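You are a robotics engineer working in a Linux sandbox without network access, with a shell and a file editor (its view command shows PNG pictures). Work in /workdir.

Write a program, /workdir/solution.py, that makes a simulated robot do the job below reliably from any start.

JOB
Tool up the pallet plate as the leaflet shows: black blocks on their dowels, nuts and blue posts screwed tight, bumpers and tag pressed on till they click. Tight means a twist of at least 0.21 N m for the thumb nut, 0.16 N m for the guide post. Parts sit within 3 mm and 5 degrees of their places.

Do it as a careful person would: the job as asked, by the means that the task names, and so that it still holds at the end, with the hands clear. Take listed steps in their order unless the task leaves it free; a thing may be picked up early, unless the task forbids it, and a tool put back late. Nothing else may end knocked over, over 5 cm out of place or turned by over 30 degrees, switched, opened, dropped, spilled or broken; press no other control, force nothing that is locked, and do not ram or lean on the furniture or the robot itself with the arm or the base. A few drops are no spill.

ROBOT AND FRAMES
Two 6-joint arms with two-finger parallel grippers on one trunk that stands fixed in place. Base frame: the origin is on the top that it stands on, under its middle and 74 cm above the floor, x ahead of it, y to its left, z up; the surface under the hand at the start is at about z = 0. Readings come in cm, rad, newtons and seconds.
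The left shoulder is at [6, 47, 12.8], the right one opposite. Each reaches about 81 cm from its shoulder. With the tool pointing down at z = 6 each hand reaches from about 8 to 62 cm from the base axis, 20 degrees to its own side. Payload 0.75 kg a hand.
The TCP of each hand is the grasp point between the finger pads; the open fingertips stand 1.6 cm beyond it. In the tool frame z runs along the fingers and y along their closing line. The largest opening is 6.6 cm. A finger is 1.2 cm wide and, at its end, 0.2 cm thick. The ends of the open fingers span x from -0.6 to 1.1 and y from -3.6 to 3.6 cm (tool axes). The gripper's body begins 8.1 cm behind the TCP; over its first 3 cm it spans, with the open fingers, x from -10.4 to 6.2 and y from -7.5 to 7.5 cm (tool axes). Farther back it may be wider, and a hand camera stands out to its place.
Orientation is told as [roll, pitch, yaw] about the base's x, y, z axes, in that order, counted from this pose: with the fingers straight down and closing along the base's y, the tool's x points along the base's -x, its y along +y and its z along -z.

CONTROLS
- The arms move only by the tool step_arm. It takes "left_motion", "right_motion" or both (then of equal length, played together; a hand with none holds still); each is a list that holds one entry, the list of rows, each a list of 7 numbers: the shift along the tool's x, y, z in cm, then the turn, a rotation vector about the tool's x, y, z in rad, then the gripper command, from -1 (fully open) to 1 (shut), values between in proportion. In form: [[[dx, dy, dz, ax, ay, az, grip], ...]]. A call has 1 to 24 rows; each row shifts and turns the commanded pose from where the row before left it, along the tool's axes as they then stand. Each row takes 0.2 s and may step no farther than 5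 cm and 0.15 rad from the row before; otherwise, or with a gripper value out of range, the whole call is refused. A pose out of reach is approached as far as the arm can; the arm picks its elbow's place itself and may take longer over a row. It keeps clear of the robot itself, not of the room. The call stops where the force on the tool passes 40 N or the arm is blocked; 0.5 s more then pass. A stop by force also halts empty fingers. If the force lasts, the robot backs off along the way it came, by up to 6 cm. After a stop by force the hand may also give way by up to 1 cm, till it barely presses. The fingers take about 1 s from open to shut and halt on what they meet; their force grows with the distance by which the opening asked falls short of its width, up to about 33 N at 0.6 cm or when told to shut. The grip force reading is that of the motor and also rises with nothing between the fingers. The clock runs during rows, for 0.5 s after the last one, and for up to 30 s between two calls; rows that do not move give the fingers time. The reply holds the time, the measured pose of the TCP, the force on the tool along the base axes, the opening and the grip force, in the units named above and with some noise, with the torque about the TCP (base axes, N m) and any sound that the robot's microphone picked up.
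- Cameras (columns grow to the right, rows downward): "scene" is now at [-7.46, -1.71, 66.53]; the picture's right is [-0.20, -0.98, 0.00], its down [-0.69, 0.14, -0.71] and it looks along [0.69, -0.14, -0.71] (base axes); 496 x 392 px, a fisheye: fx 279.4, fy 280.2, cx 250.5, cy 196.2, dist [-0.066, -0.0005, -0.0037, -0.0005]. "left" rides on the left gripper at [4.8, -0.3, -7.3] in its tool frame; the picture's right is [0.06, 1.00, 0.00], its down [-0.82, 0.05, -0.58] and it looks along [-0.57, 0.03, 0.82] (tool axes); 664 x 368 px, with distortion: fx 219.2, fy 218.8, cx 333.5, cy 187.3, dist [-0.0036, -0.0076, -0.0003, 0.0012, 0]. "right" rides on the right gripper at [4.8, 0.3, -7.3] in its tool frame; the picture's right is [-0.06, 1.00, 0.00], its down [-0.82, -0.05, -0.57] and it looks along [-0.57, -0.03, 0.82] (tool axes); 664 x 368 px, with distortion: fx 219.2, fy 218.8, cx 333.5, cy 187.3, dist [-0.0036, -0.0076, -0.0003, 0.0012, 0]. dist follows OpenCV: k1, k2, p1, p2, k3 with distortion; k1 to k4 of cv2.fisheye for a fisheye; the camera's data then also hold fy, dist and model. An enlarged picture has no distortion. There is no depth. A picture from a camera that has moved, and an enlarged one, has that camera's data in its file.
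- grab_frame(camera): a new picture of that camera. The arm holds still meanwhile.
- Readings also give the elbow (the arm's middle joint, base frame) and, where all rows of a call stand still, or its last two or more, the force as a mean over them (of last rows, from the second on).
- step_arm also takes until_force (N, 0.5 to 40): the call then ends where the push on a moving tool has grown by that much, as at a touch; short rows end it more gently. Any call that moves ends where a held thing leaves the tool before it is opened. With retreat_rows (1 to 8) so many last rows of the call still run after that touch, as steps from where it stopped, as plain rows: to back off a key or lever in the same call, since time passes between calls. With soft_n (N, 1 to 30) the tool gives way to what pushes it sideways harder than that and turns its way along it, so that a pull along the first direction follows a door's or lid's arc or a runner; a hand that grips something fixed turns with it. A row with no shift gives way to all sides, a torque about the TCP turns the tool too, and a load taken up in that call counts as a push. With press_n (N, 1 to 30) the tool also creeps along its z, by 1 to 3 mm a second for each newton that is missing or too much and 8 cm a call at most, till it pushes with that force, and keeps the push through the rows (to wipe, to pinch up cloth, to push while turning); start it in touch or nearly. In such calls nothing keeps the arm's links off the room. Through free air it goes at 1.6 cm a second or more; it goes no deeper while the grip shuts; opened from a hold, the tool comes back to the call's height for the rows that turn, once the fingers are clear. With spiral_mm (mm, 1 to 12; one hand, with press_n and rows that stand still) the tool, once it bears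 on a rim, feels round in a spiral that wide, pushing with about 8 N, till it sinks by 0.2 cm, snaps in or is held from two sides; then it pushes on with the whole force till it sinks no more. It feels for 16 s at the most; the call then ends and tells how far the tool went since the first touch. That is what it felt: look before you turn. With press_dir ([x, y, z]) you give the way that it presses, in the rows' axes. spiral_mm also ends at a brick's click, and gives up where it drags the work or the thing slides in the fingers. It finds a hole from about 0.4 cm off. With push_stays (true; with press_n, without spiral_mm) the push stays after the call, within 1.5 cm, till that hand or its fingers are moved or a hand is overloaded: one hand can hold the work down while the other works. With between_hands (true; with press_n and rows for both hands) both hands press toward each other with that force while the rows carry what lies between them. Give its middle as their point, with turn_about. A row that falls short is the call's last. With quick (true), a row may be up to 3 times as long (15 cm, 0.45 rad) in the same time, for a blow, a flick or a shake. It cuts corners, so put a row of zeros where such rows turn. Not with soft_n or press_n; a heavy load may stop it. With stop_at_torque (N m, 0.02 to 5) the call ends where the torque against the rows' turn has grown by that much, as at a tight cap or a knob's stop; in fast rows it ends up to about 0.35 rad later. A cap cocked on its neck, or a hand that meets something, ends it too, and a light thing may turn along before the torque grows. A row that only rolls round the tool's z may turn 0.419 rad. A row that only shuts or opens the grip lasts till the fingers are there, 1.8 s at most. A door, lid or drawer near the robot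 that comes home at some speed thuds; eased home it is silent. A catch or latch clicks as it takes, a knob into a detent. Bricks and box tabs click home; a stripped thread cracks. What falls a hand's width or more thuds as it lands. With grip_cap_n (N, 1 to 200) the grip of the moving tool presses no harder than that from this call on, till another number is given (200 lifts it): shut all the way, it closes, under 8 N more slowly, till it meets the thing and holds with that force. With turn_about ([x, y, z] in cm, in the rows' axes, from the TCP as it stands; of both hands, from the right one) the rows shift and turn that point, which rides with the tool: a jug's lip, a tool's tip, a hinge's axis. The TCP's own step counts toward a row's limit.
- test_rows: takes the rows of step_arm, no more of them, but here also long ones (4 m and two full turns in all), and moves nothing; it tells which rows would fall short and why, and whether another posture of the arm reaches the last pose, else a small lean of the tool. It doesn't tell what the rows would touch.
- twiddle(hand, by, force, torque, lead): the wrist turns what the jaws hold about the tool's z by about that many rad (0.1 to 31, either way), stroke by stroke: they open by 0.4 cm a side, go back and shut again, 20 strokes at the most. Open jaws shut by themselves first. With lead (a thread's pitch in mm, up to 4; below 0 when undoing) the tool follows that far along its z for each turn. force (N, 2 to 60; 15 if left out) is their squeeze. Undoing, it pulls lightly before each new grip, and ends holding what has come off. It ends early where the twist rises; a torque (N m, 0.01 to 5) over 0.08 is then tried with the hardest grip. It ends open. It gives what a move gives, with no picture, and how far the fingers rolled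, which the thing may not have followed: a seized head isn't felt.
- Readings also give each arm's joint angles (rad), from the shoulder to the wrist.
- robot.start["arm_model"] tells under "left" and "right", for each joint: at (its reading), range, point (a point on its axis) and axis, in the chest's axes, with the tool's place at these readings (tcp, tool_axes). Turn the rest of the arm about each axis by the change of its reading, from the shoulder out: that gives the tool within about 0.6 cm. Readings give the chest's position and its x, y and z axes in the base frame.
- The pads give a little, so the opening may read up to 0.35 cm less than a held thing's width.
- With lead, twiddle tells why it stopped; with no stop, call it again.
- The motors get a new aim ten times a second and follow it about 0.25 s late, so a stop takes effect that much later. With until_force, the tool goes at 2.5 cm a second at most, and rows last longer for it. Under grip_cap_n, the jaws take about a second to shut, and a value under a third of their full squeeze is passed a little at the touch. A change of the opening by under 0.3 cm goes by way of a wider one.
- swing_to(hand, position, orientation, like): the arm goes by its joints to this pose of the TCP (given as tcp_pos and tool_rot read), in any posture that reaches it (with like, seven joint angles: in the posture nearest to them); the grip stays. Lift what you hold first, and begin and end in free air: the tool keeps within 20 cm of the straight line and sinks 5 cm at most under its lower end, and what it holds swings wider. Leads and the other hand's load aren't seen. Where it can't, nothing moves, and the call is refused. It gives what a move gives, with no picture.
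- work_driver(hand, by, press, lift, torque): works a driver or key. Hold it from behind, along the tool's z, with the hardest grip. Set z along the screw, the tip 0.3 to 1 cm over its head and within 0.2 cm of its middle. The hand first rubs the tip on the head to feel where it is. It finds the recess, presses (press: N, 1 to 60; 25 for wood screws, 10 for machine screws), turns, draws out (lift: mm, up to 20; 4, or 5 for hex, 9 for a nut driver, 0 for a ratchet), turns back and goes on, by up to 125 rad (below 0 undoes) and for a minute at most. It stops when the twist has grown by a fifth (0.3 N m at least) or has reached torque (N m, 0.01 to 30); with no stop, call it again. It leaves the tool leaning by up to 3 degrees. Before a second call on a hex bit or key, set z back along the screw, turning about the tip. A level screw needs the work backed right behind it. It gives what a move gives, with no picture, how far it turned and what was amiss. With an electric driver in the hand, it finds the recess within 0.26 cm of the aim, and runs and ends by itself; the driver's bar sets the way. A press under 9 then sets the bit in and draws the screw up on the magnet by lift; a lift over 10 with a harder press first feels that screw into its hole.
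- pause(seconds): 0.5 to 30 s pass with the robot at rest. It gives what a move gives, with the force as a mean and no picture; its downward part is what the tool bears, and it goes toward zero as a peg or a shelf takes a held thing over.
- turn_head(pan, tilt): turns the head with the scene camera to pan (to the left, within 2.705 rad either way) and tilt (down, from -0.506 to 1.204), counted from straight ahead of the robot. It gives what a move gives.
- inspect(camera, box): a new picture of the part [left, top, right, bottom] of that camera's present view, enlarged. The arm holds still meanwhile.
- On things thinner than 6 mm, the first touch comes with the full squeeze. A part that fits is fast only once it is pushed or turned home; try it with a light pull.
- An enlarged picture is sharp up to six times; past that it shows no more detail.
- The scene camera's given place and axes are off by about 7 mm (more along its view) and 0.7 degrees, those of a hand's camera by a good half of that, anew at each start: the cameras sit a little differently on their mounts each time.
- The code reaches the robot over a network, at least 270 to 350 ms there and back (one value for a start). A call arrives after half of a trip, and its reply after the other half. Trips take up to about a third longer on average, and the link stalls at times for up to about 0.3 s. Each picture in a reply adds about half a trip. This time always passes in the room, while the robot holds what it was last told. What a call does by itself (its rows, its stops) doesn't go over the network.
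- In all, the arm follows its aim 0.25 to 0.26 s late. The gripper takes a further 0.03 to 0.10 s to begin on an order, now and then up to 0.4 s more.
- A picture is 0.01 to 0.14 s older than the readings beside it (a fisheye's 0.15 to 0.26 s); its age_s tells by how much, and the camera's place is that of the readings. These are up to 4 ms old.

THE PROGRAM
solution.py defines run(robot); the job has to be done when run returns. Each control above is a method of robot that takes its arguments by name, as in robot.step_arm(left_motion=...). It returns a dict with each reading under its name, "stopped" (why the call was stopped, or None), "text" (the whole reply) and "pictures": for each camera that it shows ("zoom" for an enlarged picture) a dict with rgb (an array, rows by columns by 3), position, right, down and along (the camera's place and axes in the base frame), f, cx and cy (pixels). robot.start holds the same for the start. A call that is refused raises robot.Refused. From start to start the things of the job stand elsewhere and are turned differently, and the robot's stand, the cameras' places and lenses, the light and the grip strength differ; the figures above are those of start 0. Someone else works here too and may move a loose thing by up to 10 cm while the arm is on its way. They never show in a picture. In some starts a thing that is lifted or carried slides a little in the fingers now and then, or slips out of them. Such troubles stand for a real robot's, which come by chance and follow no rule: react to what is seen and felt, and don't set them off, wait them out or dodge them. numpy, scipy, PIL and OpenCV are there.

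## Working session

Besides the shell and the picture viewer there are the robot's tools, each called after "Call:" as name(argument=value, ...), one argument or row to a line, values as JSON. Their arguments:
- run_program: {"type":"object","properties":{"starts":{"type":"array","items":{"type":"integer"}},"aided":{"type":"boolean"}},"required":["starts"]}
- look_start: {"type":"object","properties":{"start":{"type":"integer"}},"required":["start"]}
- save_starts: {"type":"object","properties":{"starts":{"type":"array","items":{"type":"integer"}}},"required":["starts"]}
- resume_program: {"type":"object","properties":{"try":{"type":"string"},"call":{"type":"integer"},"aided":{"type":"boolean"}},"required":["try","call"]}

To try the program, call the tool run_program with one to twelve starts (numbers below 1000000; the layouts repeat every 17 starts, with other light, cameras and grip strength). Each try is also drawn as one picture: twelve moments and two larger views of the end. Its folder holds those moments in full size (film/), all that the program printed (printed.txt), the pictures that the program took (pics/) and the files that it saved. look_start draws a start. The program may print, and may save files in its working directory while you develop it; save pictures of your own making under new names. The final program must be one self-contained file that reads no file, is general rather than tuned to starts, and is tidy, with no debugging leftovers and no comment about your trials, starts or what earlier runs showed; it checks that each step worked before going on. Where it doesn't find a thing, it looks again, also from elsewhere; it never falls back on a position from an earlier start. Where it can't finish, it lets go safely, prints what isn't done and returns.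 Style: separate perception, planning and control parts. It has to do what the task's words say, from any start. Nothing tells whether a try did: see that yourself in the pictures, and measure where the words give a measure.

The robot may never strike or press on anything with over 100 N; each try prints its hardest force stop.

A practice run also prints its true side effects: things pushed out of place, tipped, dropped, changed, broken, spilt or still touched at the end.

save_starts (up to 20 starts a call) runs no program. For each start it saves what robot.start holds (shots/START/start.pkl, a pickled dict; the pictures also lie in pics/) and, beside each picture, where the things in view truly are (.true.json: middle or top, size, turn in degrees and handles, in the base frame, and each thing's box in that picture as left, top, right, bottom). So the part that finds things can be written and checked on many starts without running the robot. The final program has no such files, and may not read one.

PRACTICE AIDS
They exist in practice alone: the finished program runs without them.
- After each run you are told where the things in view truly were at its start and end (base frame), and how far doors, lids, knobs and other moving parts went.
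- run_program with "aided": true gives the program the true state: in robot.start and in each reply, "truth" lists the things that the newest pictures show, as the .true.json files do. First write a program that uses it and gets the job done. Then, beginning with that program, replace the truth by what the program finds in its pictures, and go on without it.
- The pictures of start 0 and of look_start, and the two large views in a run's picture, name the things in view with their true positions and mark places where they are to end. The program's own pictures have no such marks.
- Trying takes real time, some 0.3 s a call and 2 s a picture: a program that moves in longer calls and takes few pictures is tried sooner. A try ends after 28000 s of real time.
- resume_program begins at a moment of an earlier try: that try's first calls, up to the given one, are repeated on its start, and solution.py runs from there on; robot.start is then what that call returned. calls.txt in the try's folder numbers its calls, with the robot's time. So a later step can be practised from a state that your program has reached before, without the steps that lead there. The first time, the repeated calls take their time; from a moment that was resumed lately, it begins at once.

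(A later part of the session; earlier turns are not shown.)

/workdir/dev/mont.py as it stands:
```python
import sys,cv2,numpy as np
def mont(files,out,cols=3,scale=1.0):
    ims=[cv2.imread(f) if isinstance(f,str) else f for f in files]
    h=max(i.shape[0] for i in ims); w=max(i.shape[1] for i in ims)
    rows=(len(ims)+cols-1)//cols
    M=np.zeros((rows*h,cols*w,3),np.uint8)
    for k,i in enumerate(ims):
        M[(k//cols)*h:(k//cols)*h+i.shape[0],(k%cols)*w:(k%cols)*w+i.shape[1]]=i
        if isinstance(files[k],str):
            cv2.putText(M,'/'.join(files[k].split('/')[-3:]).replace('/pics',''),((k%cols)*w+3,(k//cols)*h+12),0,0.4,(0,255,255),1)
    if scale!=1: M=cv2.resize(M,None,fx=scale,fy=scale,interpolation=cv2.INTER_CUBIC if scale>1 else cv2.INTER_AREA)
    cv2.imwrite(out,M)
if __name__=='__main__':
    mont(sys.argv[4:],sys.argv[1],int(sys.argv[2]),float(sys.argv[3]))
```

```bash
cd /workdir; cat dev/src/30_edges.py dev/src/40_find.py dev/src/42_survey.py; cat dev/harness.py
```

```text
# ======================================================================================
# Perception: pictures, and shapes fitted to their edges
# ======================================================================================

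class View:
    """An undistorted picture. `read` is its camera's pose as told, `pose` as believed."""

    def __init__(self, picture):
        self.rgb = picture["rgb"]
        self.focal = picture["f"]
        self.centre = np.array([picture["cx"], picture["cy"]], float)
        self.read = np.eye(4)
        axes = np.c_[picture["right"], picture["down"], picture["along"]]
        self.read[:3, :3] = Rotation.from_matrix(axes).as_matrix()
        self.read[:3, 3] = picture["position"]
        self.pose = self.read.copy()
        self.size = np.array(self.rgb.shape[1::-1])
        self.blind = np.zeros(self.rgb.shape[:2], np.uint8)
        self._slopes = self._streaks = None

    @property
    def eye(self):
        return self.pose[:3, 3]

    @property
    def slopes(self):
        """The colours' slopes along columns and rows, with the dark tones stretched."""
        if self._slopes is None:
            image = cv2.GaussianBlur(np.sqrt(self.rgb.astype(np.float32) + 12) * 22, (0, 0), 0.6)
            self._slopes = [cv2.Scharr(image, -1, *order, scale=1 / 32) for order in ((1, 0), (0, 1))]
        return self._slopes

    @property
    def streaks(self):
        """For eight directions of its normal, how clearly an edge passes near each pixel."""
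        if self._streaks is None:
            by_column, by_row = self.slopes
            xx, xy, yy = (np.mean(a * b, axis=2) for a, b in
                          ((by_column, by_column), (by_column, by_row), (by_row, by_row)))
            across = [np.sqrt(np.maximum(c * c * xx + 2 * c * s * xy + s * s * yy, 0))
                      for c, s in ((np.cos(a), np.sin(a)) for a in np.arange(8, dtype=np.float32) * np.pi / 8)]
            self._streaks = np.empty((8, *xx.shape), np.float32)
            for k in range(8):
                clean = np.maximum(across[k] - 1.2 * across[(k + 4) % 8], 0) ** 2
                self._streaks[k] = cv2.GaussianBlur(clean / (clean + 3.5 ** 2), (0, 0), 0.8)
            self._streaks -= 0.7 * cv2.blur(self._streaks.mean(axis=0), (15, 15))
            self._streaks[:, self.blind > 0] = 0
        return self._streaks

    def project(self, points):
        local = apply(inverse(self.pose), points)
        return self.focal * local[..., :2] / np.maximum(local[..., 2:], 0.1) + self.centre

    def rays(self, pixels):
        flat = (np.asarray(pixels, float) - self.centre) / self.focal
        return np.concatenate([flat, np.ones_like(flat[..., :1])], axis=-1) @ self.pose[:3, :3].T

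    def on_level(self, pixels, height):
        rays = self.rays(pixels)
        return self.eye + rays * (height - self.eye[2]) / np.minimum(rays[..., 2:], -1e-3)

    def sees(self, pixels, border=3):
        inside = np.all((pixels >= border) & (pixels < self.size - 1 - border), axis=-1)
        column, row = np.moveaxis(np.clip(np.round(pixels), 0, self.size - 1).astype(int), -1, 0)
        return inside & (self.blind[row, column] == 0)


def sample(image, pixels):
    """The image's values at a two-dimensional array of places."""
    return cv2.remap(image, pixels.astype(np.float32), None, cv2.INTER_LINEAR, borderMode=cv2.BORDER_REPLICATE)


class Edges:
    """A shape's visible outline in a view, with the picture's edges that lie near each point of it."""

    SPACING = 2.5
    FAINT = 2.5

    def __init__(self, view, shape, pose, others, reach):
        self.view = view
        points, tangents, owners = shape.outline(apply(inverse(pose), view.eye), view.focal, self.SPACING)
        world = apply(pose, points)
        pixels = view.project(world)
        seen = view.sees(pixels)
        seen[seen] = ~hidden(view.eye, world[seen], others)
        self.points, self.owners, self.pixels = points[seen], owners[seen], pixels[seen]
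        along = unit(view.project(apply(pose, self.points + 0.01 * tangents[seen])) - self.pixels)
        self.normals = np.c_[-along[:, 1], along[:, 0]]
        steps = np.arange(-reach - 1, reach + 2.0)
        self.offsets = np.zeros((len(self.points), len(steps) - 2))
        self.strengths = np.zeros_like(self.offsets)
        if len(self.points):
            self._search(steps, along)

    def _search(self, steps, along):
        places = self.pixels[:, None] + steps[:, None] * self.normals[:, None]
        by_column, by_row = (sample(slope, places) for slope in self.view.slopes)
        across, aside = (np.linalg.norm(by_column * way[:, None, :1] + by_row * way[:, None, 1:], axis=2) / 3 ** 0.5
                         for way in (self.normals, along))
        before, here, after = across[:, :-2], across[:, 1:-1], across[:, 2:]
        peak = (here > before) & (here >= after) & self.view.sees(places[:, 1:-1], 0)
        self.offsets = steps[1:-1] + 0.5 * (before - after) / np.minimum(before - 2 * here + after, -1e-6)
        clean = np.maximum(here - 1.2 * aside[:, 1:-1], 0)
        self.strengths = peak * clean ** 2 / (clean ** 2 + self.FAINT ** 2)

    def match(self, pose, blur):
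        """For each point, with the shape at this pose: how far the edge lies off it, and how surely."""
        moved = np.sum((self.view.project(apply(pose, self.points)) - self.pixels) * self.normals, axis=1)
        gaps = np.clip(self.offsets - moved[:, None], -99, 99)
        weights = self.strengths * np.exp(-0.5 * (gaps / blur) ** 2)
        total = weights.sum(axis=1)
        return np.sum(weights * gaps, axis=1) / np.maximum(total, 1e-9), total / (total + 0.3), weights.max(axis=1)

    def rates(self, pose, pivot):
        """How the points move along their normals with a twist of the shape about the pivot."""
        world = apply(pose, self.points)
        local = apply(inverse(self.view.pose), world)
        depth = np.maximum(local[:, 2:], 0.1)
        push = np.hstack([self.normals, -np.sum(self.normals * local[:, :2] / depth, axis=1, keepdims=True)])
        push = push * self.view.focal / depth @ self.view.pose[:3, :3].T @ pivot[:3, :3]
        return np.hstack([push, cross(apply(inverse(pivot), world), push)])


@dataclass
class Fit:
    pose: np.ndarray
    score: float
    count: int
    information: np.ndarray
    edges: list = field(repr=False)


def fit_shape(views, shape, pose, spread, pivot=None, others=(), reach=6):
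    """Moves a shape from `pose` onto the edges of the views. `spread` tells how far it is expected
    to move along and about the pivot's axes, `reach` how many pixels off it may be."""
    pivot = pose if pivot is None else pivot
    local = inverse(pivot) @ pose
    prior = np.diag(1 / np.square(spread))
    twist = np.zeros(6)
    information = np.zeros((6, 6))
    while True:
        edges = [Edges(view, shape, pose, others, int(reach) + 1) for view in views]
        all_rates = [edge.rates(pose, pivot @ from_twist(twist)) for edge in edges]
        for blur in np.geomspace(max(reach / 2, 0.9), max(reach / 5, 0.7), 6):
            information, pull = np.zeros((6, 6)), np.zeros(6)
            for edge, rates in zip(edges, all_rates):
                gaps, sureness, _ = edge.match(pose, blur)
                weighted = rates.T * sureness / (2 * blur) ** 2
                information += weighted @ rates
                pull += weighted @ gaps
            step = np.linalg.solve(information + prior, pull - prior @ twist)
            twist = twist_of(from_twist(twist) @ from_twist(step))
            pose = pivot @ from_twist(twist) @ local
        if reach <= 2:
            break
        reach = max(reach / 2, 2)
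    agreement = np.concatenate([edge.match(pose, 0.8)[2] for edge in edges])
    return Fit(pose, agreement.mean() if len(agreement) else 0.0, len(agreement), information, edges)


def slide(view, pixels, normals, reach):
    """How well an outline lies on the view's edges for each shift of up to `reach` pixels."""
    total = np.zeros((2 * reach + 1, 2 * reach + 1), np.float32)
    directions = np.round(np.arctan2(normals[:, 1], normals[:, 0]) * 8 / np.pi).astype(int) % 8
    width, height = view.size.tolist()
    streaks, span = view.streaks, len(total)
    for (column, row), direction in zip((np.round(pixels).astype(int) - reach).tolist(), directions.tolist()):
        left, top = max(column, 0), max(row, 0)
        right, bottom = min(column + span, width), min(row + span, height)
        if left < right and top < bottom:
            total[top - row:bottom - row, left - column:right - column] += streaks[direction, top:bottom, left:right]
    return total / max(len(pixels), 1)


def summits(scores, count, apart=7):
    """The highest local maxima of a map made by `slide`: their shifts and scores."""
    rows, columns = np.nonzero(scores == cv2.dilate(scores, np.ones((apart, apart))))
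    best = np.argsort(-scores[rows, columns])[:count]
    return np.c_[columns, rows][best] - len(scores) // 2, scores[rows, columns][best]


def trace(view, shape, pose):
    """A shape's outline in a view, inside the picture or not: pixels, normals and owners."""
    points, tangents, owners = shape.outline(apply(inverse(pose), view.eye), view.focal, 3)
    pixels = view.project(apply(pose, points))
    along = unit(view.project(apply(pose, points + 0.01 * tangents)) - pixels)
    return pixels, np.c_[-along[:, 1], along[:, 0]], owners


def match_pattern(view, shape, pose, spread, pivot, reach):
    """Poses, best first, at which a shape's many small pieces all lie on something like them."""
    pixels, normals, owners = trace(view, shape, pose)
    pieces = shape.solids + shape.marks
    middles, maps = [], []
    for index in np.unique(owners):
        middle = apply(pose, pieces[index].middle)
        place = view.project(middle)
        if pieces[index].reach < 3 and np.all(np.abs(place - view.size / 2) < view.size / 2 + reach / 2):
            middles.append(middle)
            maps.append(slide(view, pixels[owners == index], normals[owners == index], reach))
    if len(maps) < 3:
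        return []
    middles = np.array(middles)
    places = view.project(middles)

    def moved(twist):
        return view.project(apply(pivot @ from_twist(twist) @ inverse(pivot), middles)) - places

    def rates_at(twist):
        return np.stack([(moved(twist + step) - moved(twist)) / 1e-3 for step in 1e-3 * np.eye(6)], axis=2) * spread

    rates = rates_at(np.zeros(6))
    peaks = [summits(scores, 5) for scores in maps]
    owner = np.concatenate([np.full(len(shifts), k) for k, (shifts, _) in enumerate(peaks)])
    shifts, heights = (np.concatenate(column) for column in zip(*peaks))
    first, second = np.nonzero(owner[:, None] < owner)
    design = np.concatenate([rates[owner[first]], rates[owner[second]]], axis=1)
    gram = design @ design.transpose(0, 2, 1) + 4 * np.eye(4)
    guesses = (design.transpose(0, 2, 1) @ np.linalg.solve(gram, np.c_[shifts[first], shifts[second]][..., None]))[..., 0]
    misses = np.linalg.norm(np.einsum("pak,gk->gpa", rates[owner], guesses) - shifts, axis=2)
    votes = np.sum(heights * np.exp(-0.5 * (misses / 4) ** 2), axis=1) - 0.02 * np.sum(guesses ** 2, axis=1)
    results = []
    for guess in guesses[np.argsort(-votes)[:25]]:
        for blur in (6, 4, 3, 2):
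            gaps = shifts - moved(guess * spread)[owner]
            weights = np.maximum(heights, 0) * np.exp(-0.5 * np.sum(gaps ** 2, axis=1) / blur ** 2)
            design = rates_at(guess * spread)[owner]
            normal = np.einsum("p,pak,pal->kl", weights, design, design) + np.eye(6)
            guess = guess + np.linalg.solve(normal, np.einsum("p,pak,pa->k", weights, design, gaps) - guess)
        if all(np.abs(moved(guess * spread) - moved(other * spread)).max() > 4 for _, other in results):
            results.append((weights.sum() - 0.02 * guess @ guess, guess))
    results.sort(key=lambda result: -result[0])
    return [pivot @ from_twist(guess * spread) @ inverse(pivot) @ pose for _, guess in results[:3]]


# ======================================================================================
# Perception: the plate, the fingers and the parts
# ======================================================================================

def merit(fit):
    return fit.score * fit.count ** 0.25


def find_plate(view, pose, spread, pivot, reach):
    fits = [fit_shape([view], PLATE, guess, spread, pivot, reach=4)
            for guess in match_pattern(view, PLATE, pose, spread, pivot, reach)]
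    return max(fits, key=merit, default=None)


def find_fingers(view, opening):
    """Where the hand's camera truly sits in the tool's frame, by the fingertips that it sees."""
    fingers = Fingers(opening)
    pixels, normals, _ = trace(view, fingers, np.eye(4))
    shifts, _ = summits(slide(view, pixels, normals, int(view.focal * 0.13)), 6, apart=11)
    guesses = [pose_of(view.pose[:3, :3] @ np.r_[shift * 10 / view.focal, depth])
               for shift in shifts for depth in (-0.4, 0.4)]
    spread = np.r_[[0.5] * 3, [1e-3] * 3]
    fit = max((fit_shape([view], fingers, guess, spread, reach=view.focal / 40) for guess in guesses),
              key=lambda fit: fit.score)
    return view.eye - fit.pose[:3, 3], fit.score


def candidates(view, shape, poses, reach, count):
    """The poses, slid level by up to `reach` cm from the given ones, that lie best on the edges,
    each with its score."""
    found = []
    for pose in poses:
        middle = apply(pose, (0, 0, 0.7 * shape.height))
        pixels, normals, _ = trace(view, shape, pose)
        scores = slide(view, pixels, normals, int(reach * view.focal / np.linalg.norm(middle - view.eye)) + 1)
        for shift, score in zip(*summits(scores, 2)):
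            found.append((score, shifted(pose, view.on_level(view.project(middle) + shift, middle[2]) - middle)))
    return sorted(found, key=lambda entry: -entry[0])[:count]


def fit_standing(view, kind, pose, others, reach):
    spread = np.r_[0.5, 0.5, 0.15, 0.004, 0.004, 0.08 if HANDLING[kind].period else 1e-4]
    return fit_shape([view], SHAPES[kind], pose, spread, others=others, reach=reach)


def find_standing(view, part, others, radius):
    """A part that stands upright within `radius` cm of where it is believed to be."""
    period = part.handling.period
    steps = np.arange(-(radius // 1.5), radius // 1.5 + 1) * 1.5
    poses = [shifted(part.pose, (x, y, 0)) @ upright(0, 0, 0, turn) for x in steps for y in steps
             for turn in ([-0.08, 0, 0.08] if period else [0])]
    fits = [fit_standing(view, part.kind, pose, others, view.focal / 60)
            for _, pose in candidates(view, part.shape, poses, 1.0, 4)]
    for fit in fits:
        if any(shape.distance(apply(inverse(pose) @ fit.pose, [part.shape.middle]))[0] < 0 for shape, pose in others):
            fit.score = 0.0
    best = max(fits, key=lambda fit: merit(fit) * (1 - 0.05 * np.linalg.norm(fit.pose[:3, 3] - part.place)))
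    if period > np.pi:
        both_ways = (fit_standing(view, part.kind, best.pose @ upright(0, 0, 0, turn), others, 3) for turn in (0, np.pi))
        best = max(both_ways, key=lambda fit: fit.score)
    return best


def find_held(view, shape, pose, tool):
    """A part between the fingers: it may have slid along the pads, or turned about their closing line."""
    pivot = tool @ pose_of((0.3, 0, 0.8))
    spread = np.r_[0.3, 0.04, 0.3, 0.008, 0.06, 0.008]
    best = fit_shape([view], shape, pose, spread, pivot, reach=view.focal / 50)
    if best.score < 0.45:
        slips = [pose_of((x, 0, z), (0, turn, 0)) for x, z, turn in
                 itertools.product((-0.3, 0.3), (-0.3, 0.3, 0.8), (-0.3, -0.1, 0.1, 0.3))]
        rival = max((fit_shape([view], shape, pivot @ slip @ inverse(pivot) @ pose, spread, pivot, reach=view.focal / 50)
                     for slip in slips), key=merit)
        if merit(rival) > 1.15 * merit(best):
            return rival
    return best


def find_seat(wide, close, world, seat, targets, pose, held):
    """A seat as the hand's camera sees it: by the plate with all that is on it, and then by the
    seat's own pegs or holes, which are one shape with its pose."""
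    guesses = [pose] + [guess for _, guess in candidates(close, targets, [pose], 0.6, 2)]
    fit = max((fit_shape([wide, close], world.assembly(), guess @ inverse(pose) @ world.plate,
                         np.r_[0.2, 0.2, 0.12, [0.005] * 3], pose_of(seat[:3, 3]), [held], wide.focal / 50)
               for guess in guesses), key=merit)
    show('plate', wide, fit, world.assembly(), world.plate, seat, [held])  # dbg
    screens = [held] + [(shape, place) for shape, place in world.others() if place is not pose]
    seat, pose = (fit.pose @ inverse(world.plate) @ it for it in (seat, pose))
    fit = fit_shape([close], targets, pose, np.r_[0.15, 0.15, 0.02, 1e-4, 1e-4, 0.003], seat, screens, close.focal / 70)
    show('target', close, fit, targets, pose, seat, screens)  # dbg
    if fit.score > 0.4:
        seat = fit.pose @ inverse(pose) @ seat
    return upright(*seat[:3, 3], yaw_of(seat))


def find_leaflet(view, plate):
    """The pose of the leaflet's sheet, which leans on its stand behind the plate."""
    shape = SHAPES["leaflet"]
    poses = [plate @ upright(x, y, -PLATE_TOP, yaw) @ SHEET
             for x, y, yaw in itertools.product((14, 20), (-9, -3, 3, 9), np.linspace(-0.2, 0.2, 9))]
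    fits = [fit_shape([view], shape, pose, np.r_[2, 2, 1, 0.02, 0.02, 0.05], pose_of(pose[:3, 3]), reach=8)
            for _, pose in candidates(view, shape, poses, 5, 4)]
    return max(fits, key=merit)


def tints(view, bench):
    """The kinds of parts that share a colour, each with a picture that is 1 where a pixel has that
    colour, -1 where it has not, and 0 where it cannot be told. Colours count against the grey of
    the bench's pixels. Black may gleam, and steel mirrors anything pale."""
    image = cv2.GaussianBlur(view.rgb.astype(np.float32), (0, 0), 0.8)
    greys = image[bench[:, 1], bench[:, 0]]
    light = greys.mean(axis=1)
    image /= np.median(greys[light > 0.6 * np.percentile(light, 75)], axis=0) + 1
    red, green, blue = cv2.split(image)
    brightest = np.maximum(np.maximum(red, green), blue)
    warmth, yellowish = (red - blue) / (brightest + 0.1), green - blue > 0.6 * (red - blue)
    pale, glare = np.abs(warmth) < 0.42, (brightest > 1.6) | (view.rgb[..., 0] > 250)
    ground = cv2.medianBlur(np.uint8(np.minimum(100 * brightest, 255)), 61) / 100
    slope = np.sqrt(sum(np.mean(slope ** 2, axis=2) for slope in view.slopes))
    odd = cv2.morphologyEx(np.uint8((slope > 3) | (np.abs(brightest - ground) > 0.15)), cv2.MORPH_CLOSE, np.ones((5, 5)))
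    masks = [(("post",), warmth < -0.45, False), (("bumper",), (warmth > 0.42) & ~yellowish, False),
             (("tag", "long bar", "short bar"), (warmth > 0.25) & yellowish, glare),
             (BLOCKS, pale & (brightest < 0.45), False), (BLOCKS, pale & (brightest < 0.72), False),
             (STEEL, pale & (brightest > 0.25) & (odd > 0), pale & (brightest > 0.25))]
    return [(kinds, np.float32(np.where(mask, 1, unsure - 1.0) * (view.blind == 0))) for kinds, mask, unsure in masks]


def overlay(view, evidence, shape, pose, pixel):
    """Slides a shape's silhouette over a pixel to where it is best filled and framed by the
    evidence. Returns how well, 2 at best, and the shape's pose."""
    corners = view.project(apply(pose, shape.hull))
    span = np.ptp(corners, axis=0)
    zoom, rim = min(1.0, 40 / span.max()), 3
    origin = zoom * corners.min(axis=0) - rim
    inside = np.zeros((zoom * span[::-1] + 2 * rim + 2).astype(int), np.uint8)
    cv2.fillConvexPoly(inside, cv2.convexHull(np.round(zoom * corners - origin).astype(np.int32)), 1)
    frame = cv2.dilate(inside, np.ones((2 * rim + 1,) * 2)) - inside
    pattern = np.float32(inside / inside.sum() - frame / frame.sum())
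    last = np.array(inside.shape[::-1]) - 1
    around = cv2.warpAffine(evidence, np.c_[zoom * np.eye(2), last - zoom * pixel], (2 * last + 1).tolist())
    _, score, _, corner = cv2.minMaxLoc(cv2.matchTemplate(around, pattern, cv2.TM_CCORR) - 4.0 * (inside[::-1, ::-1] == 0))
    middle = apply(pose, shape.middle)
    shift = pixel + (corner - last - origin) / zoom
    return score, shifted(pose, view.on_level(view.project(middle) + shift, middle[2]) - middle)


def overlay_standing(view, world, evidence, kind, pixel):
    """How well a standing part of this kind matches the evidence at a pixel, and its pose."""
    shape = SHAPES[kind]

    def standing(pixel):
        level = world.level(view.on_level(pixel, shape.middle[2] + 1))
        return upright(*view.on_level(pixel, shape.middle[2] + level)[:2], level)

    pose = standing(pixel)
    if kind in STEEL:
        score, pose = candidates(view, shape, [pose], 1.8, 1)[0]
        inside = view.project(apply(pose, 0.7 * shape.hull + 0.3 * shape.middle))
        return 2.0 * (score > 0.26 and np.mean(sample(evidence, inside[None]) < -0.5) < 0.12), pose
    for turns in (np.arange(10) * np.pi / 10, (-0.16, -0.08, 0, 0.08, 0.16)) if HANDLING[kind].period else [[0]]:
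        cover, pose = best_of(overlay(view, evidence, shape, pose @ upright(0, 0, 0, turn), pixel) for turn in turns)
        pose = standing(view.project(apply(pose, shape.middle))) @ upright(0, 0, 0, yaw_of(pose))
        if cover < 0.6:
            break
    return cover, pose


def identify(view, world, kinds, evidence, pixel, found):
    """The part of one of these kinds that shows at a pixel, or None."""
    fits = []
    for kind in kinds:
        cover, pose = overlay_standing(view, world, evidence, kind, pixel)
        middle = apply(pose, SHAPES[kind].middle)
        behind = view.on_level(view.project(middle), 0.3)
        if cover > 0.9 and not hidden(view.eye, behind[None], placed(found))[0]:
            fit = fit_standing(view, kind, pose, placed(found), 0.4 * view.focal / np.linalg.norm(middle - view.eye) + 2)
            print('      ?', kind, pixel, round(cover, 2), round(fit.score, 2), fit.count, fit.pose[:2, 3].round(1))  # dbg
            if fit.score > (0.45 if kinds == STEEL else 0.9 - 0.28 * cover) and fit.count > 15:
                fits.append((merit(fit) * cover, Thing(kind, upright(*fit.pose[:2, 3], pose[2, 3], yaw_of(fit.pose)))))
    return best_of(fits)[1] if fits else None


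def shows_whole(view, part):
    return view.sees(view.project(apply(part.pose, part.shape.hull * (1.15, 1.15, 1))), 1).mean() > 0.95


def find_parts(view, world):
    """The loose parts that a picture shows on the bench."""
    pixels = np.moveaxis(np.mgrid[3:view.size[0] - 3:3, 3:view.size[1] - 3:3], 0, -1).reshape(-1, 2)
    points = view.on_level(pixels, 0.9)
    scale = np.linalg.norm(points - view.eye, axis=1) / view.focal
    on_bench = view.sees(pixels) & world.on_bench(points) & (scale < 0.17)
    pixels, points, scale = pixels[on_bench], points[on_bench], scale[on_bench]
    mounted, found = [part for part in world.parts if part.mounted], []
    for kinds, evidence in tints(view, pixels) if len(pixels) > 200 else ():
        depths = cv2.distanceTransform(np.uint8(evidence > 0), cv2.DIST_L2, 3)[pixels[:, 1], pixels[:, 0]] * scale
        seeds = np.flatnonzero(depths > 0.4)
        seeds = seeds[np.argsort(-depths[seeds])]
        known = [thing for thing in world.fixtures if thing.kind not in SLABS or kinds == STEEL]
        seeds = seeds[~hidden(view.eye, points[seeds], placed(known + mounted + found), 0.6)]
        for _ in range(20 if kinds == STEEL else 8):
            if not len(seeds):
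                break
            spent = np.linalg.norm(points[seeds] - points[seeds[0]], axis=1) < 2 + depths[seeds[0]]
            if part := identify(view, world, kinds, evidence, pixels[seeds[0]], mounted + found):
                found.append(part)
                spent |= hidden(view.eye, points[seeds], placed([part]), 0.6)
            seeds = seeds[~spent]
    return [part for part in found if shows_whole(view, part) and world.on_bench(part.place)]


def refresh(view, world):
    """Brings the world up to date with a picture from close by."""
    amiss = bool(world.missing())
    for part in world.parts:
        middle, others = apply(part.pose, part.shape.middle), world.others(part)
        if (not part.mounted and np.linalg.norm(middle - view.eye) < 0.12 * view.focal and shows_whole(view, part)
                and not hidden(view.eye, middle[None], others)[0]):
            fit = find_standing(view, part, others, 1.5)
            print('     track', part.kind, round(fit.score, 2), (fit.pose - part.pose)[:2, 3].round(1))  # dbg
            if fit.score > 0.4:
                part.pose = upright(*fit.pose[:2, 3], part.pose[2, 3], yaw_of(fit.pose))
            amiss |= fit.score <= 0.4
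    if amiss:
        world.note(find_parts(view, world))
# dev-only helpers appended for experiments
import pickle, time as _time
np.set_printoptions(precision=3, suppress=True, linewidth=200)
import builtins,traceback
def print(*a,**k):
    with open('log.txt','a') as f: builtins.print(*a,file=f,**k)
def brief(t):
    for a,b in (('; the commanded pose is now the measured one','; RESET'),(' tool went since the first touch',' went'),('it sank and bears again, or is held from two sides','SANK'),(' (left hand)',''),(' (right hand)','')): t=t.replace(a,b)
    return t
class Rec:
    """Logs every call."""
    def __init__(s, robot, verbose=True):
        s._r=robot; s.start=robot.start; s.Refused=robot.Refused; s.n=0; s.verbose=verbose; s.truth={}; s.f=open('calls.pkl','wb')
        s._dump(('start',{},robot.start))
    def _dump(s,x):
        name,kw,r=x
        r=dict(r); r['pictures']={k:{a:(b if a!='rgb' else cv2.imencode('.png',b)[1]) for a,b in p.items()} for k,p in r.get('pictures',{}).items()}
        pickle.dump((name,kw,r),s.f); s.f.flush()
    def __getattr__(s,name):
        def call(**kw):
            try: r=getattr(s._r,name)(**kw)
            except s.Refused as e: s._dump((name,kw,{'refused':str(e)})); print('   REFUSED',name,e); raise
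            s.t=r.get('t',getattr(s,'t',0)); s.n+=1; s._dump((name,kw,r)); s.last=r
            known=('t:','left_','right_','chest','head','left joints','right joints','taken')
            extra=[l for l in r['text'].split('\n') if not l.startswith(known+('stops so far',)) and 'an f, cx' not in l]
            if s.verbose and (extra or r['stopped']): print('   [%d %s t=%s]'%(s.n,name,r.get('t')),r['stopped'] if not extra else '',brief(' | '.join(extra)))
            return r
        return call
_n=[0]
def show(name,view,fit,shape,guess,at=None,others=()):
    _n[0]+=1
    at=guess if at is None else at
    d=twist_of(pose_of(-at[:3,3])@fit.pose@inverse(guess)@pose_of(at[:3,3]))
    print('  #%d %s score %.2f n %d moved'%(_n[0],name,fit.score,fit.count),(d[:3]*10).round(1),np.degrees(d[3:]).round(1))
    img=np.ascontiguousarray(view.rgb[:,:,::-1]); e=Edges(view,shape,fit.pose,others,2)
    if len(e.points):
        for (x,y),s in zip(np.round(e.pixels).astype(int),e.match(fit.pose,0.8)[2]): img[y,x]=(0,255,0) if s>0.3 else (0,0,255)
    cv2.putText(img,'%d %s %.2f'%(_n[0],name,fit.score),(4,16),0,0.55,(0,255,255),1,cv2.LINE_AA)
    cv2.imwrite('fit%03d.jpg'%_n[0],img,[1,92])
    with open('views.pkl','ab') as f: pickle.dump(dict(name=name,rgb=cv2.imencode('.png',view.rgb)[1],f=view.focal,centre=view.centre,pose=view.pose,blind=cv2.imencode('.png',view.blind)[1],fit=fit.pose,guess=guess,score=fit.score),f)
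KINDS={'long nest bar':'long bar','short nest bar':'short bar','locating pin':'pin','low stop block':'low block','tall rest block':'tall block','thumb nut':'nut','guide post':'post','corner bumper':'bumper','data tag':'tag'}
def truth_list(r):
    t=r.get('truth') or []
    return t['things'] if isinstance(t,dict) else t
def keep(name,view):
    _n[0]+=1
    with open('views.pkl','ab') as f: pickle.dump(dict(name=name,rgb=cv2.imencode('.png',view.rgb)[1],f=view.focal,centre=view.centre,pose=view.pose,blind=cv2.imencode('.png',view.blind)[1],truth=truth_list(_robot[0].last),plate=_robot[1].world.plate),f)
_robot=[]
def dump(job):
    w=job.world
    with open('world.pkl','ab') as f: pickle.dump(dict(t=job.robot.t,n=job.robot.n,plate=w.plate,parts=[(p.kind,p.pose,p.mounted) for p in w.parts],fixtures=[(p.kind,p.pose) for p in w.fixtures],cal=[h.arm.calibration.values for h in job.hands],joints=[h.arm.joints for h in job.hands]),f)
def run(robot):
    robot=Rec(robot); _robot.append(robot); c0=_time.process_time()
    try:
        job=Job(robot); _robot.append(job); undone=job.work(); job.finish(); print('UNDONE',[k for k,_ in undone],'t',robot.t,'cpu',round(_time.process_time()-c0))
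    except Exception: print(traceback.format_exc())
```

```bash
cd /workdir; grep -v "sink\|      ?" runs/021_start4/log.txt | head -120 | cut -c1-220
```

```text
plate (np.float64(0.7), 372, array([28.996,  5.685,  0.647, -0.004,  0.003,  0.014]))
fingers [ 4.865 -0.122 -7.393] 0.81
station (np.float64(0.72), 321)
station (np.float64(0.72), 395)
station (np.float64(0.74), 334)
station (np.float64(0.77), 292)
station (np.float64(0.67), 279)
fingers [ 4.812 -0.167 -8.123] 0.87
station (np.float64(0.76), 317)
station (np.float64(0.73), 359)
station (np.float64(0.75), 219)
station (np.float64(0.68), 298)
station (np.float64(0.66), 230)
[-0.028 -0.005  0.002  0.066 -0.001  0.006  0.23   0.087 -0.092  0.004 -0.003 -0.005 -1.115  0.309 -0.056 -0.001  0.     0.01   0.01  -0.001]
[ 0.001 -0.009  0.002  0.021 -0.027 -0.026 -0.39   0.628 -0.671  0.002 -0.002 -0.002 -1.107  0.11  -0.036  0.001  0.001  0.009  0.006 -0.   ]
   seek ['low block'] []
     track post 0.82 [ 0.1 -0. ]
     track bumper 0.83 [ 0.  -0.7]
     track post 0.77 [-0.2 -0.4]
     track post 0.83 [-0.   0.1]
     track post 0.73 [-0.1  0. ]
     track bumper 0.83 [-0.1  0. ]
     track post 0.75 [ 0.1 -0.1]
     track post 0.77 [-0.  -0.2]
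     track post 0.8 [-0.1 -0. ]
     track post 0.75 [-0.1 -0. ]
     track post 0.82 [0.1 0.2]
     track bumper 0.86 [-0.4 -0.3]
     track post 0.8 [-0.1 -0. ]
     track bumper 0.83 [0.  0.1]
     track post 0.83 [-0.   0.1]
     track bumper 0.82 [-0.   0.1]
     track post 0.8 [0.4 0.2]
     track bumper 0.82 [ 0.1 -0.1]
     track bumper 0.89 [-0.3 -0.5]
     track low block 0.93 [-0.4 -0.3]
     track post 0.85 [0.3 0.1]
     track tall block 0.75 [-0.3 -0.4]
     track bumper 0.82 [-0.   0.1]
     track low block 0.93 [-0.1  0.2]
     track post 0.82 [-0.1  0. ]
     track bumper 0.85 [-0.1  0.2]
     track tall block 0.6 [ 0. -0.]
     track bumper 0.84 [-0.  0.]
     track bumper 0.86 [ 0.1 -0.1]
     track tall block 0.73 [ 0. -0.]
     track bumper 0.84 [ 0.1 -0.1]
     track post 0.82 [-0.1  0. ]
     track tall block 0.79 [-0.1  0.1]
     track bumper 0.84 [-0.2  0.1]
     track bumper 0.87 [ 0.1 -0.1]
     track bumper 0.84 [ 0.3 -0.1]
     track bumper 0.86 [-0.2  0.3]
     track tall block 0.66 [0.1 0.2]
     track bumper 0.82 [-0.2  0.3]
     track bumper 0.86 [ 0.1 -0.1]
     track bumper 0.85 [ 0.  -0.5]
     track bumper 0.84 [-0.  -0.3]
     track low block 0.86 [ 0.3 -0.5]
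     track bumper 0.83 [ 0.  -0.1]
     track low block 0.88 [ 0. -0.]
     track post 0.81 [0.2 0.1]
     track bumper 0.84 [-0.   0.4]
     track bumper 0.86 [ 0.  -0.3]
     track bumper 0.82 [ 0.  -0.3]
     track bumper 0.92 [-0.3 -0.5]
     track tall block 0.72 [0. 0.]
     track bumper 0.84 [-0.1  0.3]
     track bumper 0.83 [ 0.  -0.2]
     track bumper 0.82 [ 0.1 -0.4]
     track low block 0.87 [ 0.2 -0.5]
     track bumper 0.85 [ 0.  -0.1]
     track low block 0.92 [-0.  -0.1]
     track bumper 0.85 [0.1 0.3]
     track bumper 0.77 [0.1 0.1]
     track post 0.75 [-0.3 -0.2]
     track post 0.81 [-0.  0.]
     track bumper 0.84 [-0.   0.1]
     track post 0.87 [ 0.1 -0. ]
     track bumper 0.83 [-0. -0.]
     track nut 0.72 [-0.4  0.5]
     track pin 0.66 [-0.1  0.8]
     track pin 0.68 [-0.1  0.7]
     track nut 0.7 [-0.  0.]
     track pin 0.64 [-0.1 -0. ]
     track pin 0.64 [-0.1 -0. ]
== tag [20.719  5.788  1.2  ] t 222.5
     track tag 0.68 [-0.3  0.8]
  #39 measure tag score 0.83 n 144 moved [0.  0.3 0.8] [ 0.  -0.1  0. ]
   plan left tag [40.4 51.4  0.1] 2.14 (np.float64(2.14), array([0.3 , 0.  , 1.87, 0.  , 0.  , 0.  ]))
  #40 measure tag score 0.78 n 159 moved [-0.2 -0.2  0.5] [ 0.1 -0.1  0. ]
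  #41 held tag score 0.73 n 112 moved [ 0.1  0.1 -0.3] [ 0.2 -0.2  0. ]
     grasp [0.307 0.007 1.818] [ 0.1 -0. ] 2.87
  #42 held tag score 0.76 n 109 moved [-0. -0.  0.] [-0.1  0.1  0. ]
     grasp [0.304 0.008 1.818] [ 0.2 -0.1] 2.87
  #43 plate score 0.75 n 280 moved [1.7 0.5 0.6] [0.2 0.1 0. ]
  #44 target score 0.70 n 74 moved [-0. -0. -0.] [-0.  0. -0.]
   [146 step_arm t=271.5]  heard: snap
  #45 held tag score 0.77 n 113 moved [-0.1  0.   0.2] [0.2 0.6 0. ]
     grasp [0.295 0.002 1.801] [0.7 0.2] 2.87
   tap 0 aim [0. 0.] 0.0 touch [-0.3 -0.4] at [-0.3 -0.4  0.4]
== bumper [36.88  23.258  1.2  ] t 278.1
   relay
     track bumper 0.82 [-0.1 -0.2]
     track bumper 0.88 [-0.1 -0.2]
     track bumper 0.79 [ 0.2 -0. ]
  #47 measure bumper score 0.85 n 164 moved [ 0.1  0.5 -0.1] [ 0.1 -0.1 -0. ]
   plan right bumper [ 24.2 -25.7  -0. ] 2.11 (np.float64(2.11), array([0.08, 0.29, 2.05, 0.  , 0.  , 1.31]))
  #48 measure bumper score 0.71 n 176 moved [-0.2 -1.4  1.9] [ 0.1 -0.  -0. ]
  #49 held bumper score 0.55 n 108 moved [ 0.1  0.2 -0.3] [ 0.7 -0.2  0. ]
     grasp [ 0.135 -0.008  2.017] [ 1.  -0.3] 1.93
  #50 held bumper score 0.54 n 108 moved [ 0.1 -0.1  0.3] [ 0.2 -0.1 -0. ]
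     grasp [ 0.142 -0.013  1.99 ] [ 1.2 -0.2] 1.93
     track bumper 0.38 [ 1.3 -0.4]
     track low block 0.9 [0.1 0. ]
  #52 measure bumper score 0.25 n 164 moved [14.4 -4.1  0.2] [ 0.  0. -0.]
A setback: it is not where it was seen.
   seek ['bumper'] []
     track low block 0.91 [-0.1  0.2]
     track bumper 0.28 [-0.   0.5]
```

```bash
cd /workdir; grep -v "      ?" runs/021_start4/log.txt | sed -n '105,175p' | cut -c1-250; cat dev/t2.py; cat dev/util.py; cat dev/replay.py
```

```text
   relay
     track bumper 0.82 [-0.1 -0.2]
     track bumper 0.88 [-0.1 -0.2]
     track bumper 0.79 [ 0.2 -0. ]
  #47 measure bumper score 0.85 n 164 moved [ 0.1  0.5 -0.1] [ 0.1 -0.1 -0. ]
   plan right bumper [ 24.2 -25.7  -0. ] 2.11 (np.float64(2.11), array([0.08, 0.29, 2.05, 0.  , 0.  , 1.31]))
  #48 measure bumper score 0.71 n 176 moved [-0.2 -1.4  1.9] [ 0.1 -0.  -0. ]
      sink [-0.9 -0.3  6.5] [-0.9  0.2  3.9] [ 0.4 -0.1  1.3] [ 1.1 -0.9  0.2] F 4.1 t 312.2
  #49 held bumper score 0.55 n 108 moved [ 0.1  0.2 -0.3] [ 0.7 -0.2  0. ]
     grasp [ 0.135 -0.008  2.017] [ 1.  -0.3] 1.93
  #50 held bumper score 0.54 n 108 moved [ 0.1 -0.1  0.3] [ 0.2 -0.1 -0. ]
     grasp [ 0.142 -0.013  1.99 ] [ 1.2 -0.2] 1.93
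      sink [ 0.3 -0.3 17.5] [ 0.4  0.1 17.4] F 10.7 t 326.4
     track bumper 0.38 [ 1.3 -0.4]
     track low block 0.9 [0.1 0. ]
  #52 measure bumper score 0.25 n 164 moved [14.4 -4.1  0.2] [ 0.  0. -0.]
A setback: it is not where it was seen.
   seek ['bumper'] []
     track low block 0.91 [-0.1  0.2]
     track bumper 0.28 [-0.   0.5]
  #61 measure bumper score 0.17 n 170 moved [-1.3  4.4  0.1] [0. 0. 0.]
A setback: it is not where it was seen.
   seek ['bumper'] []
     track low block 0.91 [ 0.1 -0.1]
     track bumper 0.28 [0.1 0.4]
  #64 measure bumper score 0.20 n 170 moved [-22.5  -4.4   0.8] [0.1 0.  0. ]
A setback: it is not where it was seen.
   seek ['bumper'] []
     track low block 0.92 [ 0.  -0.1]
     track bumper 0.26 [0.2 0.3]
  #67 measure bumper score 0.19 n 171 moved [-22.4 -11.6  -0.1] [-0.  0.  0.]
A setback: it is not where it was seen.
   seek ['bumper'] []
     track low block 0.91 [-0.   0.1]
     track bumper 0.28 [0.2 0.3]
  #70 measure bumper score 0.17 n 170 moved [-0.2  3.7 -0. ] [0. 0. 0.]
A setback: it is not where it was seen.
   seek ['bumper'] []
     track low block 0.92 [-0.1 -0.1]
     track bumper 0.27 [0.1 0.3]
  #73 measure bumper score 0.21 n 170 moved [-21.8  -5.3   1.2] [0. 0. 0.]
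A setback: it is not where it was seen.
   seek ['bumper'] []
     track low block 0.89 [0.1 0. ]
     track bumper 0.26 [0.3 0.2]
  #76 measure bumper score 0.18 n 170 moved [ 0.4  3.8 -0.2] [ 0.  0. -0.]
A setback: it is not where it was seen.
   seek ['bumper'] []
     track low block 0.88 [-0.1  0. ]
     track bumper 0.26 [0.3 0.3]
  #79 measure bumper score 0.17 n 170 moved [-0.   3.9 -0.4] [0. 0. 0.]
A setback: it is not where it was seen.
   seek ['bumper'] []
     track low block 0.9 [-0.1  0. ]
     track bumper 0.27 [0.1 0.4]
  #82 measure bumper score 0.17 n 170 moved [-0.2  4.  -0.2] [0. 0. 0.]
A setback: it is not where it was seen.
   seek ['bumper'] []
     track low block 0.91 [-0. -0.]
     track bumper 0.26 [0.2 0. ]
  #85 measure bumper score 0.19 n 171 moved [-23.  -12.   -0.6] [-0. -0. -0.]
A setback: it is not where it was seen.
UNDONE ['bumper', 'bumper', 'bumper', 'bumper', 'long bar', 'short bar', 'nut', 'nut', 'pin', 'pin', 'low block', 'low block', 'tall block', 'post', 'post'] t 637.9 cpu 203
import sys; sys.path.insert(0,'dev')
from util import *
import lib
run,hand,name,t0,t1=sys.argv[1],sys.argv[2],sys.argv[3],float(sys.argv[4]),float(sys.argv[5])
C=calls(run); st=C[0][2]
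v=lib.View(pic(st,hand)); mount=lib.inverse(lib.read_tool(st,hand))@v.read
t=0
for i,(n,kw,r) in enumerate(C):
    t=r.get('t',t)
    if not t0<=t<=t1: continue
    if hand+'_tcp_pos' in r: T=lib.read_tool(r,hand)
    elif 'zoom' in r.get('pictures',{}): T=lib.View(pic(r,'zoom')).read@lib.inverse(mount)
    else: continue
    tr=[(x['centre'],x['tilt']) for x in r.get('truth',[]) if name in x['name'] and np.hypot(*(np.array(x['centre'][:2])-T[:2,3]))<6]
    print(i,n,t,T[:3,3],np.degrees(lib.twist_of(T@lib.TOOL_DOWN)[3:]).round(2),r.get(hand+'_contact_force'),tr if n=='inspect' else '')
import pickle,numpy as np,cv2,sys,glob
sys.path.insert(0,'/workdir/dev')
from mont import mont
np.set_printoptions(precision=3,suppress=True,linewidth=170)
def bgr(p): return np.ascontiguousarray(p['rgb'][:,:,::-1])
def load(run): return pickle.load(open(f'/workdir/runs/{run}/log.pkl','rb'))
def draw(view,shape,pose,img=None,scale=2,color=(0,255,0),others=(),crop=None):
    import lib
    if img is None: img=cv2.resize(np.ascontiguousarray(view.rgb[:,:,::-1]),None,fx=scale,fy=scale,interpolation=cv2.INTER_CUBIC)
    e=lib.Edges(view,shape,pose,others,2)
    a=e.match(pose,0.8)[2] if len(e.points) else []
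    for p,s in zip(e.pixels,a):
        x,y=np.round((p+0.5)*scale-0.5).astype(int)
        c=color if s>0.3 else (0,0,255)
        if scale>=3: cv2.circle(img,(int(x),int(y)),1,c,-1)
        else: img[y,x]=c
    return img
def calls(run):
    out=[]
    with open(f'/workdir/runs/{run}/calls.pkl','rb') as f:
        while True:
            try: out.append(pickle.load(f))
            except EOFError: break
            except Exception: break
    return out
def pic(c,key=None):
    r=c[2] if isinstance(c,tuple) else c
    p=dict(r['pictures'][key or list(r['pictures'])[0]]); p['rgb']=cv2.imdecode(p['rgb'],1); return p
def plot(series,size=(330,260),title=''):
    img=np.full((size[1],size[0],3),255,np.uint8)
    allx=np.concatenate([np.asarray(s[0],float) for s in series]); ally=np.concatenate([np.asarray(s[1],float) for s in series])
    x0,x1,y0,y1=allx.min(),allx.max()+1e-9,ally.min(),ally.max()+1e-9
    cols=[(200,0,0),(0,0,220),(0,150,0),(0,140,220),(150,0,150),(100,100,100)]
    def P(x,y): return np.c_[30+(np.asarray(x)-x0)/(x1-x0)*(size[0]-40),size[1]-20-(np.asarray(y)-y0)/(y1-y0)*(size[1]-40)].round().astype(np.int32)
    if y0<0<y1: p=P([x0,x1],[0,0]); cv2.line(img,tuple(map(int,p[0])),tuple(map(int,p[1])),(200,200,200))
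    for k,s in enumerate(series):
        p=P(s[0],s[1])
        if len(s)<3: cv2.polylines(img,[p],False,cols[k%6],1,cv2.LINE_AA)
        for q in p: cv2.circle(img,tuple(map(int,q)),2,cols[k%6],-1)
    for t,o in (('%.3g'%y1,(0,20)),('%.3g'%y0,(0,size[1]-20)),('%.3g'%x0,(30,size[1]-4)),('%.3g'%x1,(size[0]-40,size[1]-4)),(title,(80,12))):
        cv2.putText(img,t,o,0,0.4,(0,0,0),1,cv2.LINE_AA)
    return img
def grid(imgs,cols):
    h=max(i.shape[0] for i in imgs); w=max(i.shape[1] for i in imgs)
    rows=(len(imgs)+cols-1)//cols; out=np.zeros((rows*h,cols*w,3),np.uint8)
    for k,i in enumerate(imgs): out[k//cols*h:k//cols*h+i.shape[0],k%cols*w:k%cols*w+i.shape[1]]=i
    return out
"""replay(run, hook): reruns that run's own solution.py on its logged replies; hook(name,view,fit,shape,guess,others) for each show()."""
import os,sys,pickle,io,contextlib,tempfile
from util import *
class Done(BaseException): pass
class Refused(Exception): pass
class Replay:
    Refused=Refused
    def __init__(s,run):
        s.f=open(f'/workdir/runs/{run}/calls.pkl','rb'); s.start=s._next()[2]
    def _next(s):
        try: c=pickle.load(s.f)
        except Exception: raise Done()
        r=c[2]
        if 'pictures' in r: r['pictures']={k:pic(r,k) for k in r['pictures']}
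        return c
    def __getattr__(s,name):
        def call(**kw):
            c=s._next(); assert c[0]==name,(c[0],name)
            if 'refused' in c[2]: raise Refused(c[2]['refused'])
            return c[2]
        return call
def replay(run,hook=None,src=None,quiet=True):
    ns={'__name__':'sol'}; import types; m=types.ModuleType('sol'); sys.modules['sol']=m; ns=m.__dict__
    exec(compile(open(src or f'/workdir/runs/{run}/solution.py').read(),'sol','exec'),ns)
    if hook: ns['show']=hook
    cwd=os.getcwd(); os.chdir(tempfile.mkdtemp())
    try:
        with contextlib.redirect_stdout(io.StringIO() if quiet else sys.stdout): ns['run'](Replay(run))
    except Done: pass
    except Exception as e: print('ended',repr(e))
    finally: os.chdir(cwd)
    return ns
def pack(name,view,pose,guess,extra=None):
    return dict(name=name,rgb=cv2.imencode('.png',view.rgb)[1],f=view.focal,centre=view.centre,pose=view.pose,blind=cv2.imencode('.png',view.blind)[1],fit=pose,guess=guess,extra=extra)
def unpack(d):
    import lib
    P=d['pose']; v=lib.View(dict(rgb=cv2.imdecode(d['rgb'],1),f=d['f'],cx=d['centre'][0],cy=d['centre'][1],right=P[:3,0],down=P[:3,1],along=P[:3,2],position=P[:3,3]))
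    v.blind=cv2.imdecode(d['blind'],0); return v
def views(run):
    out=[]
    with open(f'/workdir/runs/{run}/views.pkl','rb') as f:
        while True:
            try: out.append(pickle.load(f))
            except Exception: return out
if __name__=='__main__':
    for run in sys.argv[1:]:
        f=open(f'/workdir/runs/{run}/views.pkl','wb')
        replay(run,lambda name,view,fit,shape,guess,at=None,others=():pickle.dump(pack(name,view,fit.pose,guess),f)); f.close()
```

```bash
cd /workdir; python3 dev/t2.py 021_start4 right bumper 318 345; python3 dev/mont.py view/a.png 2 1 runs/021_start4/fit050.jpg runs/021_start4/fit052.jpg runs/021_start4/fit061.jpg runs/021_start4/fit064.jpg
```

```text
168 step_arm 321.8 [23.12 -4.98  5.22] [ -3.07   2.07 103.68] [-3.5, -12.6, -0.4] 
169 inspect 321.8 [23.013 -4.96   5.237] [ -3.29   2.12 103.74] None [([22.6, -4.5, 4.5], 0)]
170 swing_to 323.6 [23.2  -4.81  5.15] [ -3.14   2.3  103.73] [-3.5, -10.9, 0.1] 
171 step_arm 325.3 [23.22 -4.85  3.96] [ -3.25   2.38 103.84] [1.4, 2.1, 6.3] 
172 step_arm 326.4 [23.23 -4.81  3.94] [ -3.24   2.29 103.79] [2.4, 4.6, 10.7] 
173 step_arm 327.9 [23.19 -4.89  3.93] [ -3.27   2.56 103.78] [-1.2, -2.5, -0.8] 
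174 step_arm 329.8 [23.21 -4.84  8.23] [ -3.37   2.65 103.55] [-1.2, -0.1, -6.6] 
175 step_arm 336.7 [ 32.12 -49.68  27.8 ] [-1.16  2.26 -2.1 ] [8.0, 0.6, 4.9] 
176 step_arm 342.4 [ 32.06 -49.72  27.77] [-1.16  2.31 -2.15] [6.8, 0.0, 2.8] 
177 inspect 342.4 [22.429 -2.149 11.887] [  4.36  -0.82 -70.54] None [([23.9, -5.0, 2.2], 88)]
178 inspect 342.4 [22.406 -2.132 11.842] [  4.4   -0.78 -70.57] None [([23.9, -5.0, 2.2], 88)]
```

```bash
cd /workdir; grep -l "left the tool" runs/*/*.txt | head -20; grep -H "left the tool" runs/*/calls.txt runs/*/printed.txt runs/*/log.txt 2>/dev/null | cut -c1-200 | head; ls runs | tr '\n' ' '
```

```text
runs/011_start0/printed.txt
runs/011_start3/printed.txt
runs/012_start1/log.txt
runs/012_start3/log.txt
runs/013_start7/log.txt
runs/011_start0/printed.txt:   [113 step_arm t=231.1]  stopped in row 8 (left hand): the held thing left the tool; the commanded pose is now the measured one
runs/011_start0/printed.txt:<run_path>.Setback: the arm was stopped: stopped in row 8 (left hand): the held thing left the tool; the commanded pose is now the measured one
runs/011_start3/printed.txt:   [207 step_arm t=509.1]  stopped in row 5 (left hand): the held thing left the tool; the commanded pose is now the measured one
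runs/011_start3/printed.txt:<run_path>.Setback: the arm was stopped: stopped in row 5 (left hand): the held thing left the tool; the commanded pose is now the measured one
runs/012_start1/log.txt:   [54 step_arm t=83.4]  stopped in row 1: the held thing left the tool; RESET
runs/012_start1/log.txt:<run_path>.Setback: the arm was stopped: stopped in row 1 (right hand): the held thing left the tool; the commanded pose is now the measured one
runs/012_start3/log.txt:   [128 step_arm t=278.0]  stopped in row 8: the held thing left the tool; RESET
runs/013_start7/log.txt:   [362 step_arm t=644.2]  stopped in row 5: the held thing left the tool; RESET
002_start1 003_start0 004_start0 005_start0 005_start1 005_start3 005_start5 006_start1 007_start1 008_start1 009_start1 010_start1 011_start0 011_start3 012_start1 012_start3 012_start7 013_start1 013_start3 013_start5 013_start7 014_start1 014_start3 014_start5 015_start2 015_start7 015_start9 016_start9 017_start17 017_start18 017_start19 017_start20 017_start21 017_start22 017_start23 017_start24 017_start25 018_start26 018_start27 018_start28 018_start29 018_start30 018_start31 018_start32 018_start33 019_start0 019_start1 019_start2 020_start0 020_start1 020_start2 020_start3 021_start1 021_start10 021_start11 021_start12 021_start13 021_start14 021_start4 021_start5 021_start6 021_start7 021_start8 021_start9 
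```

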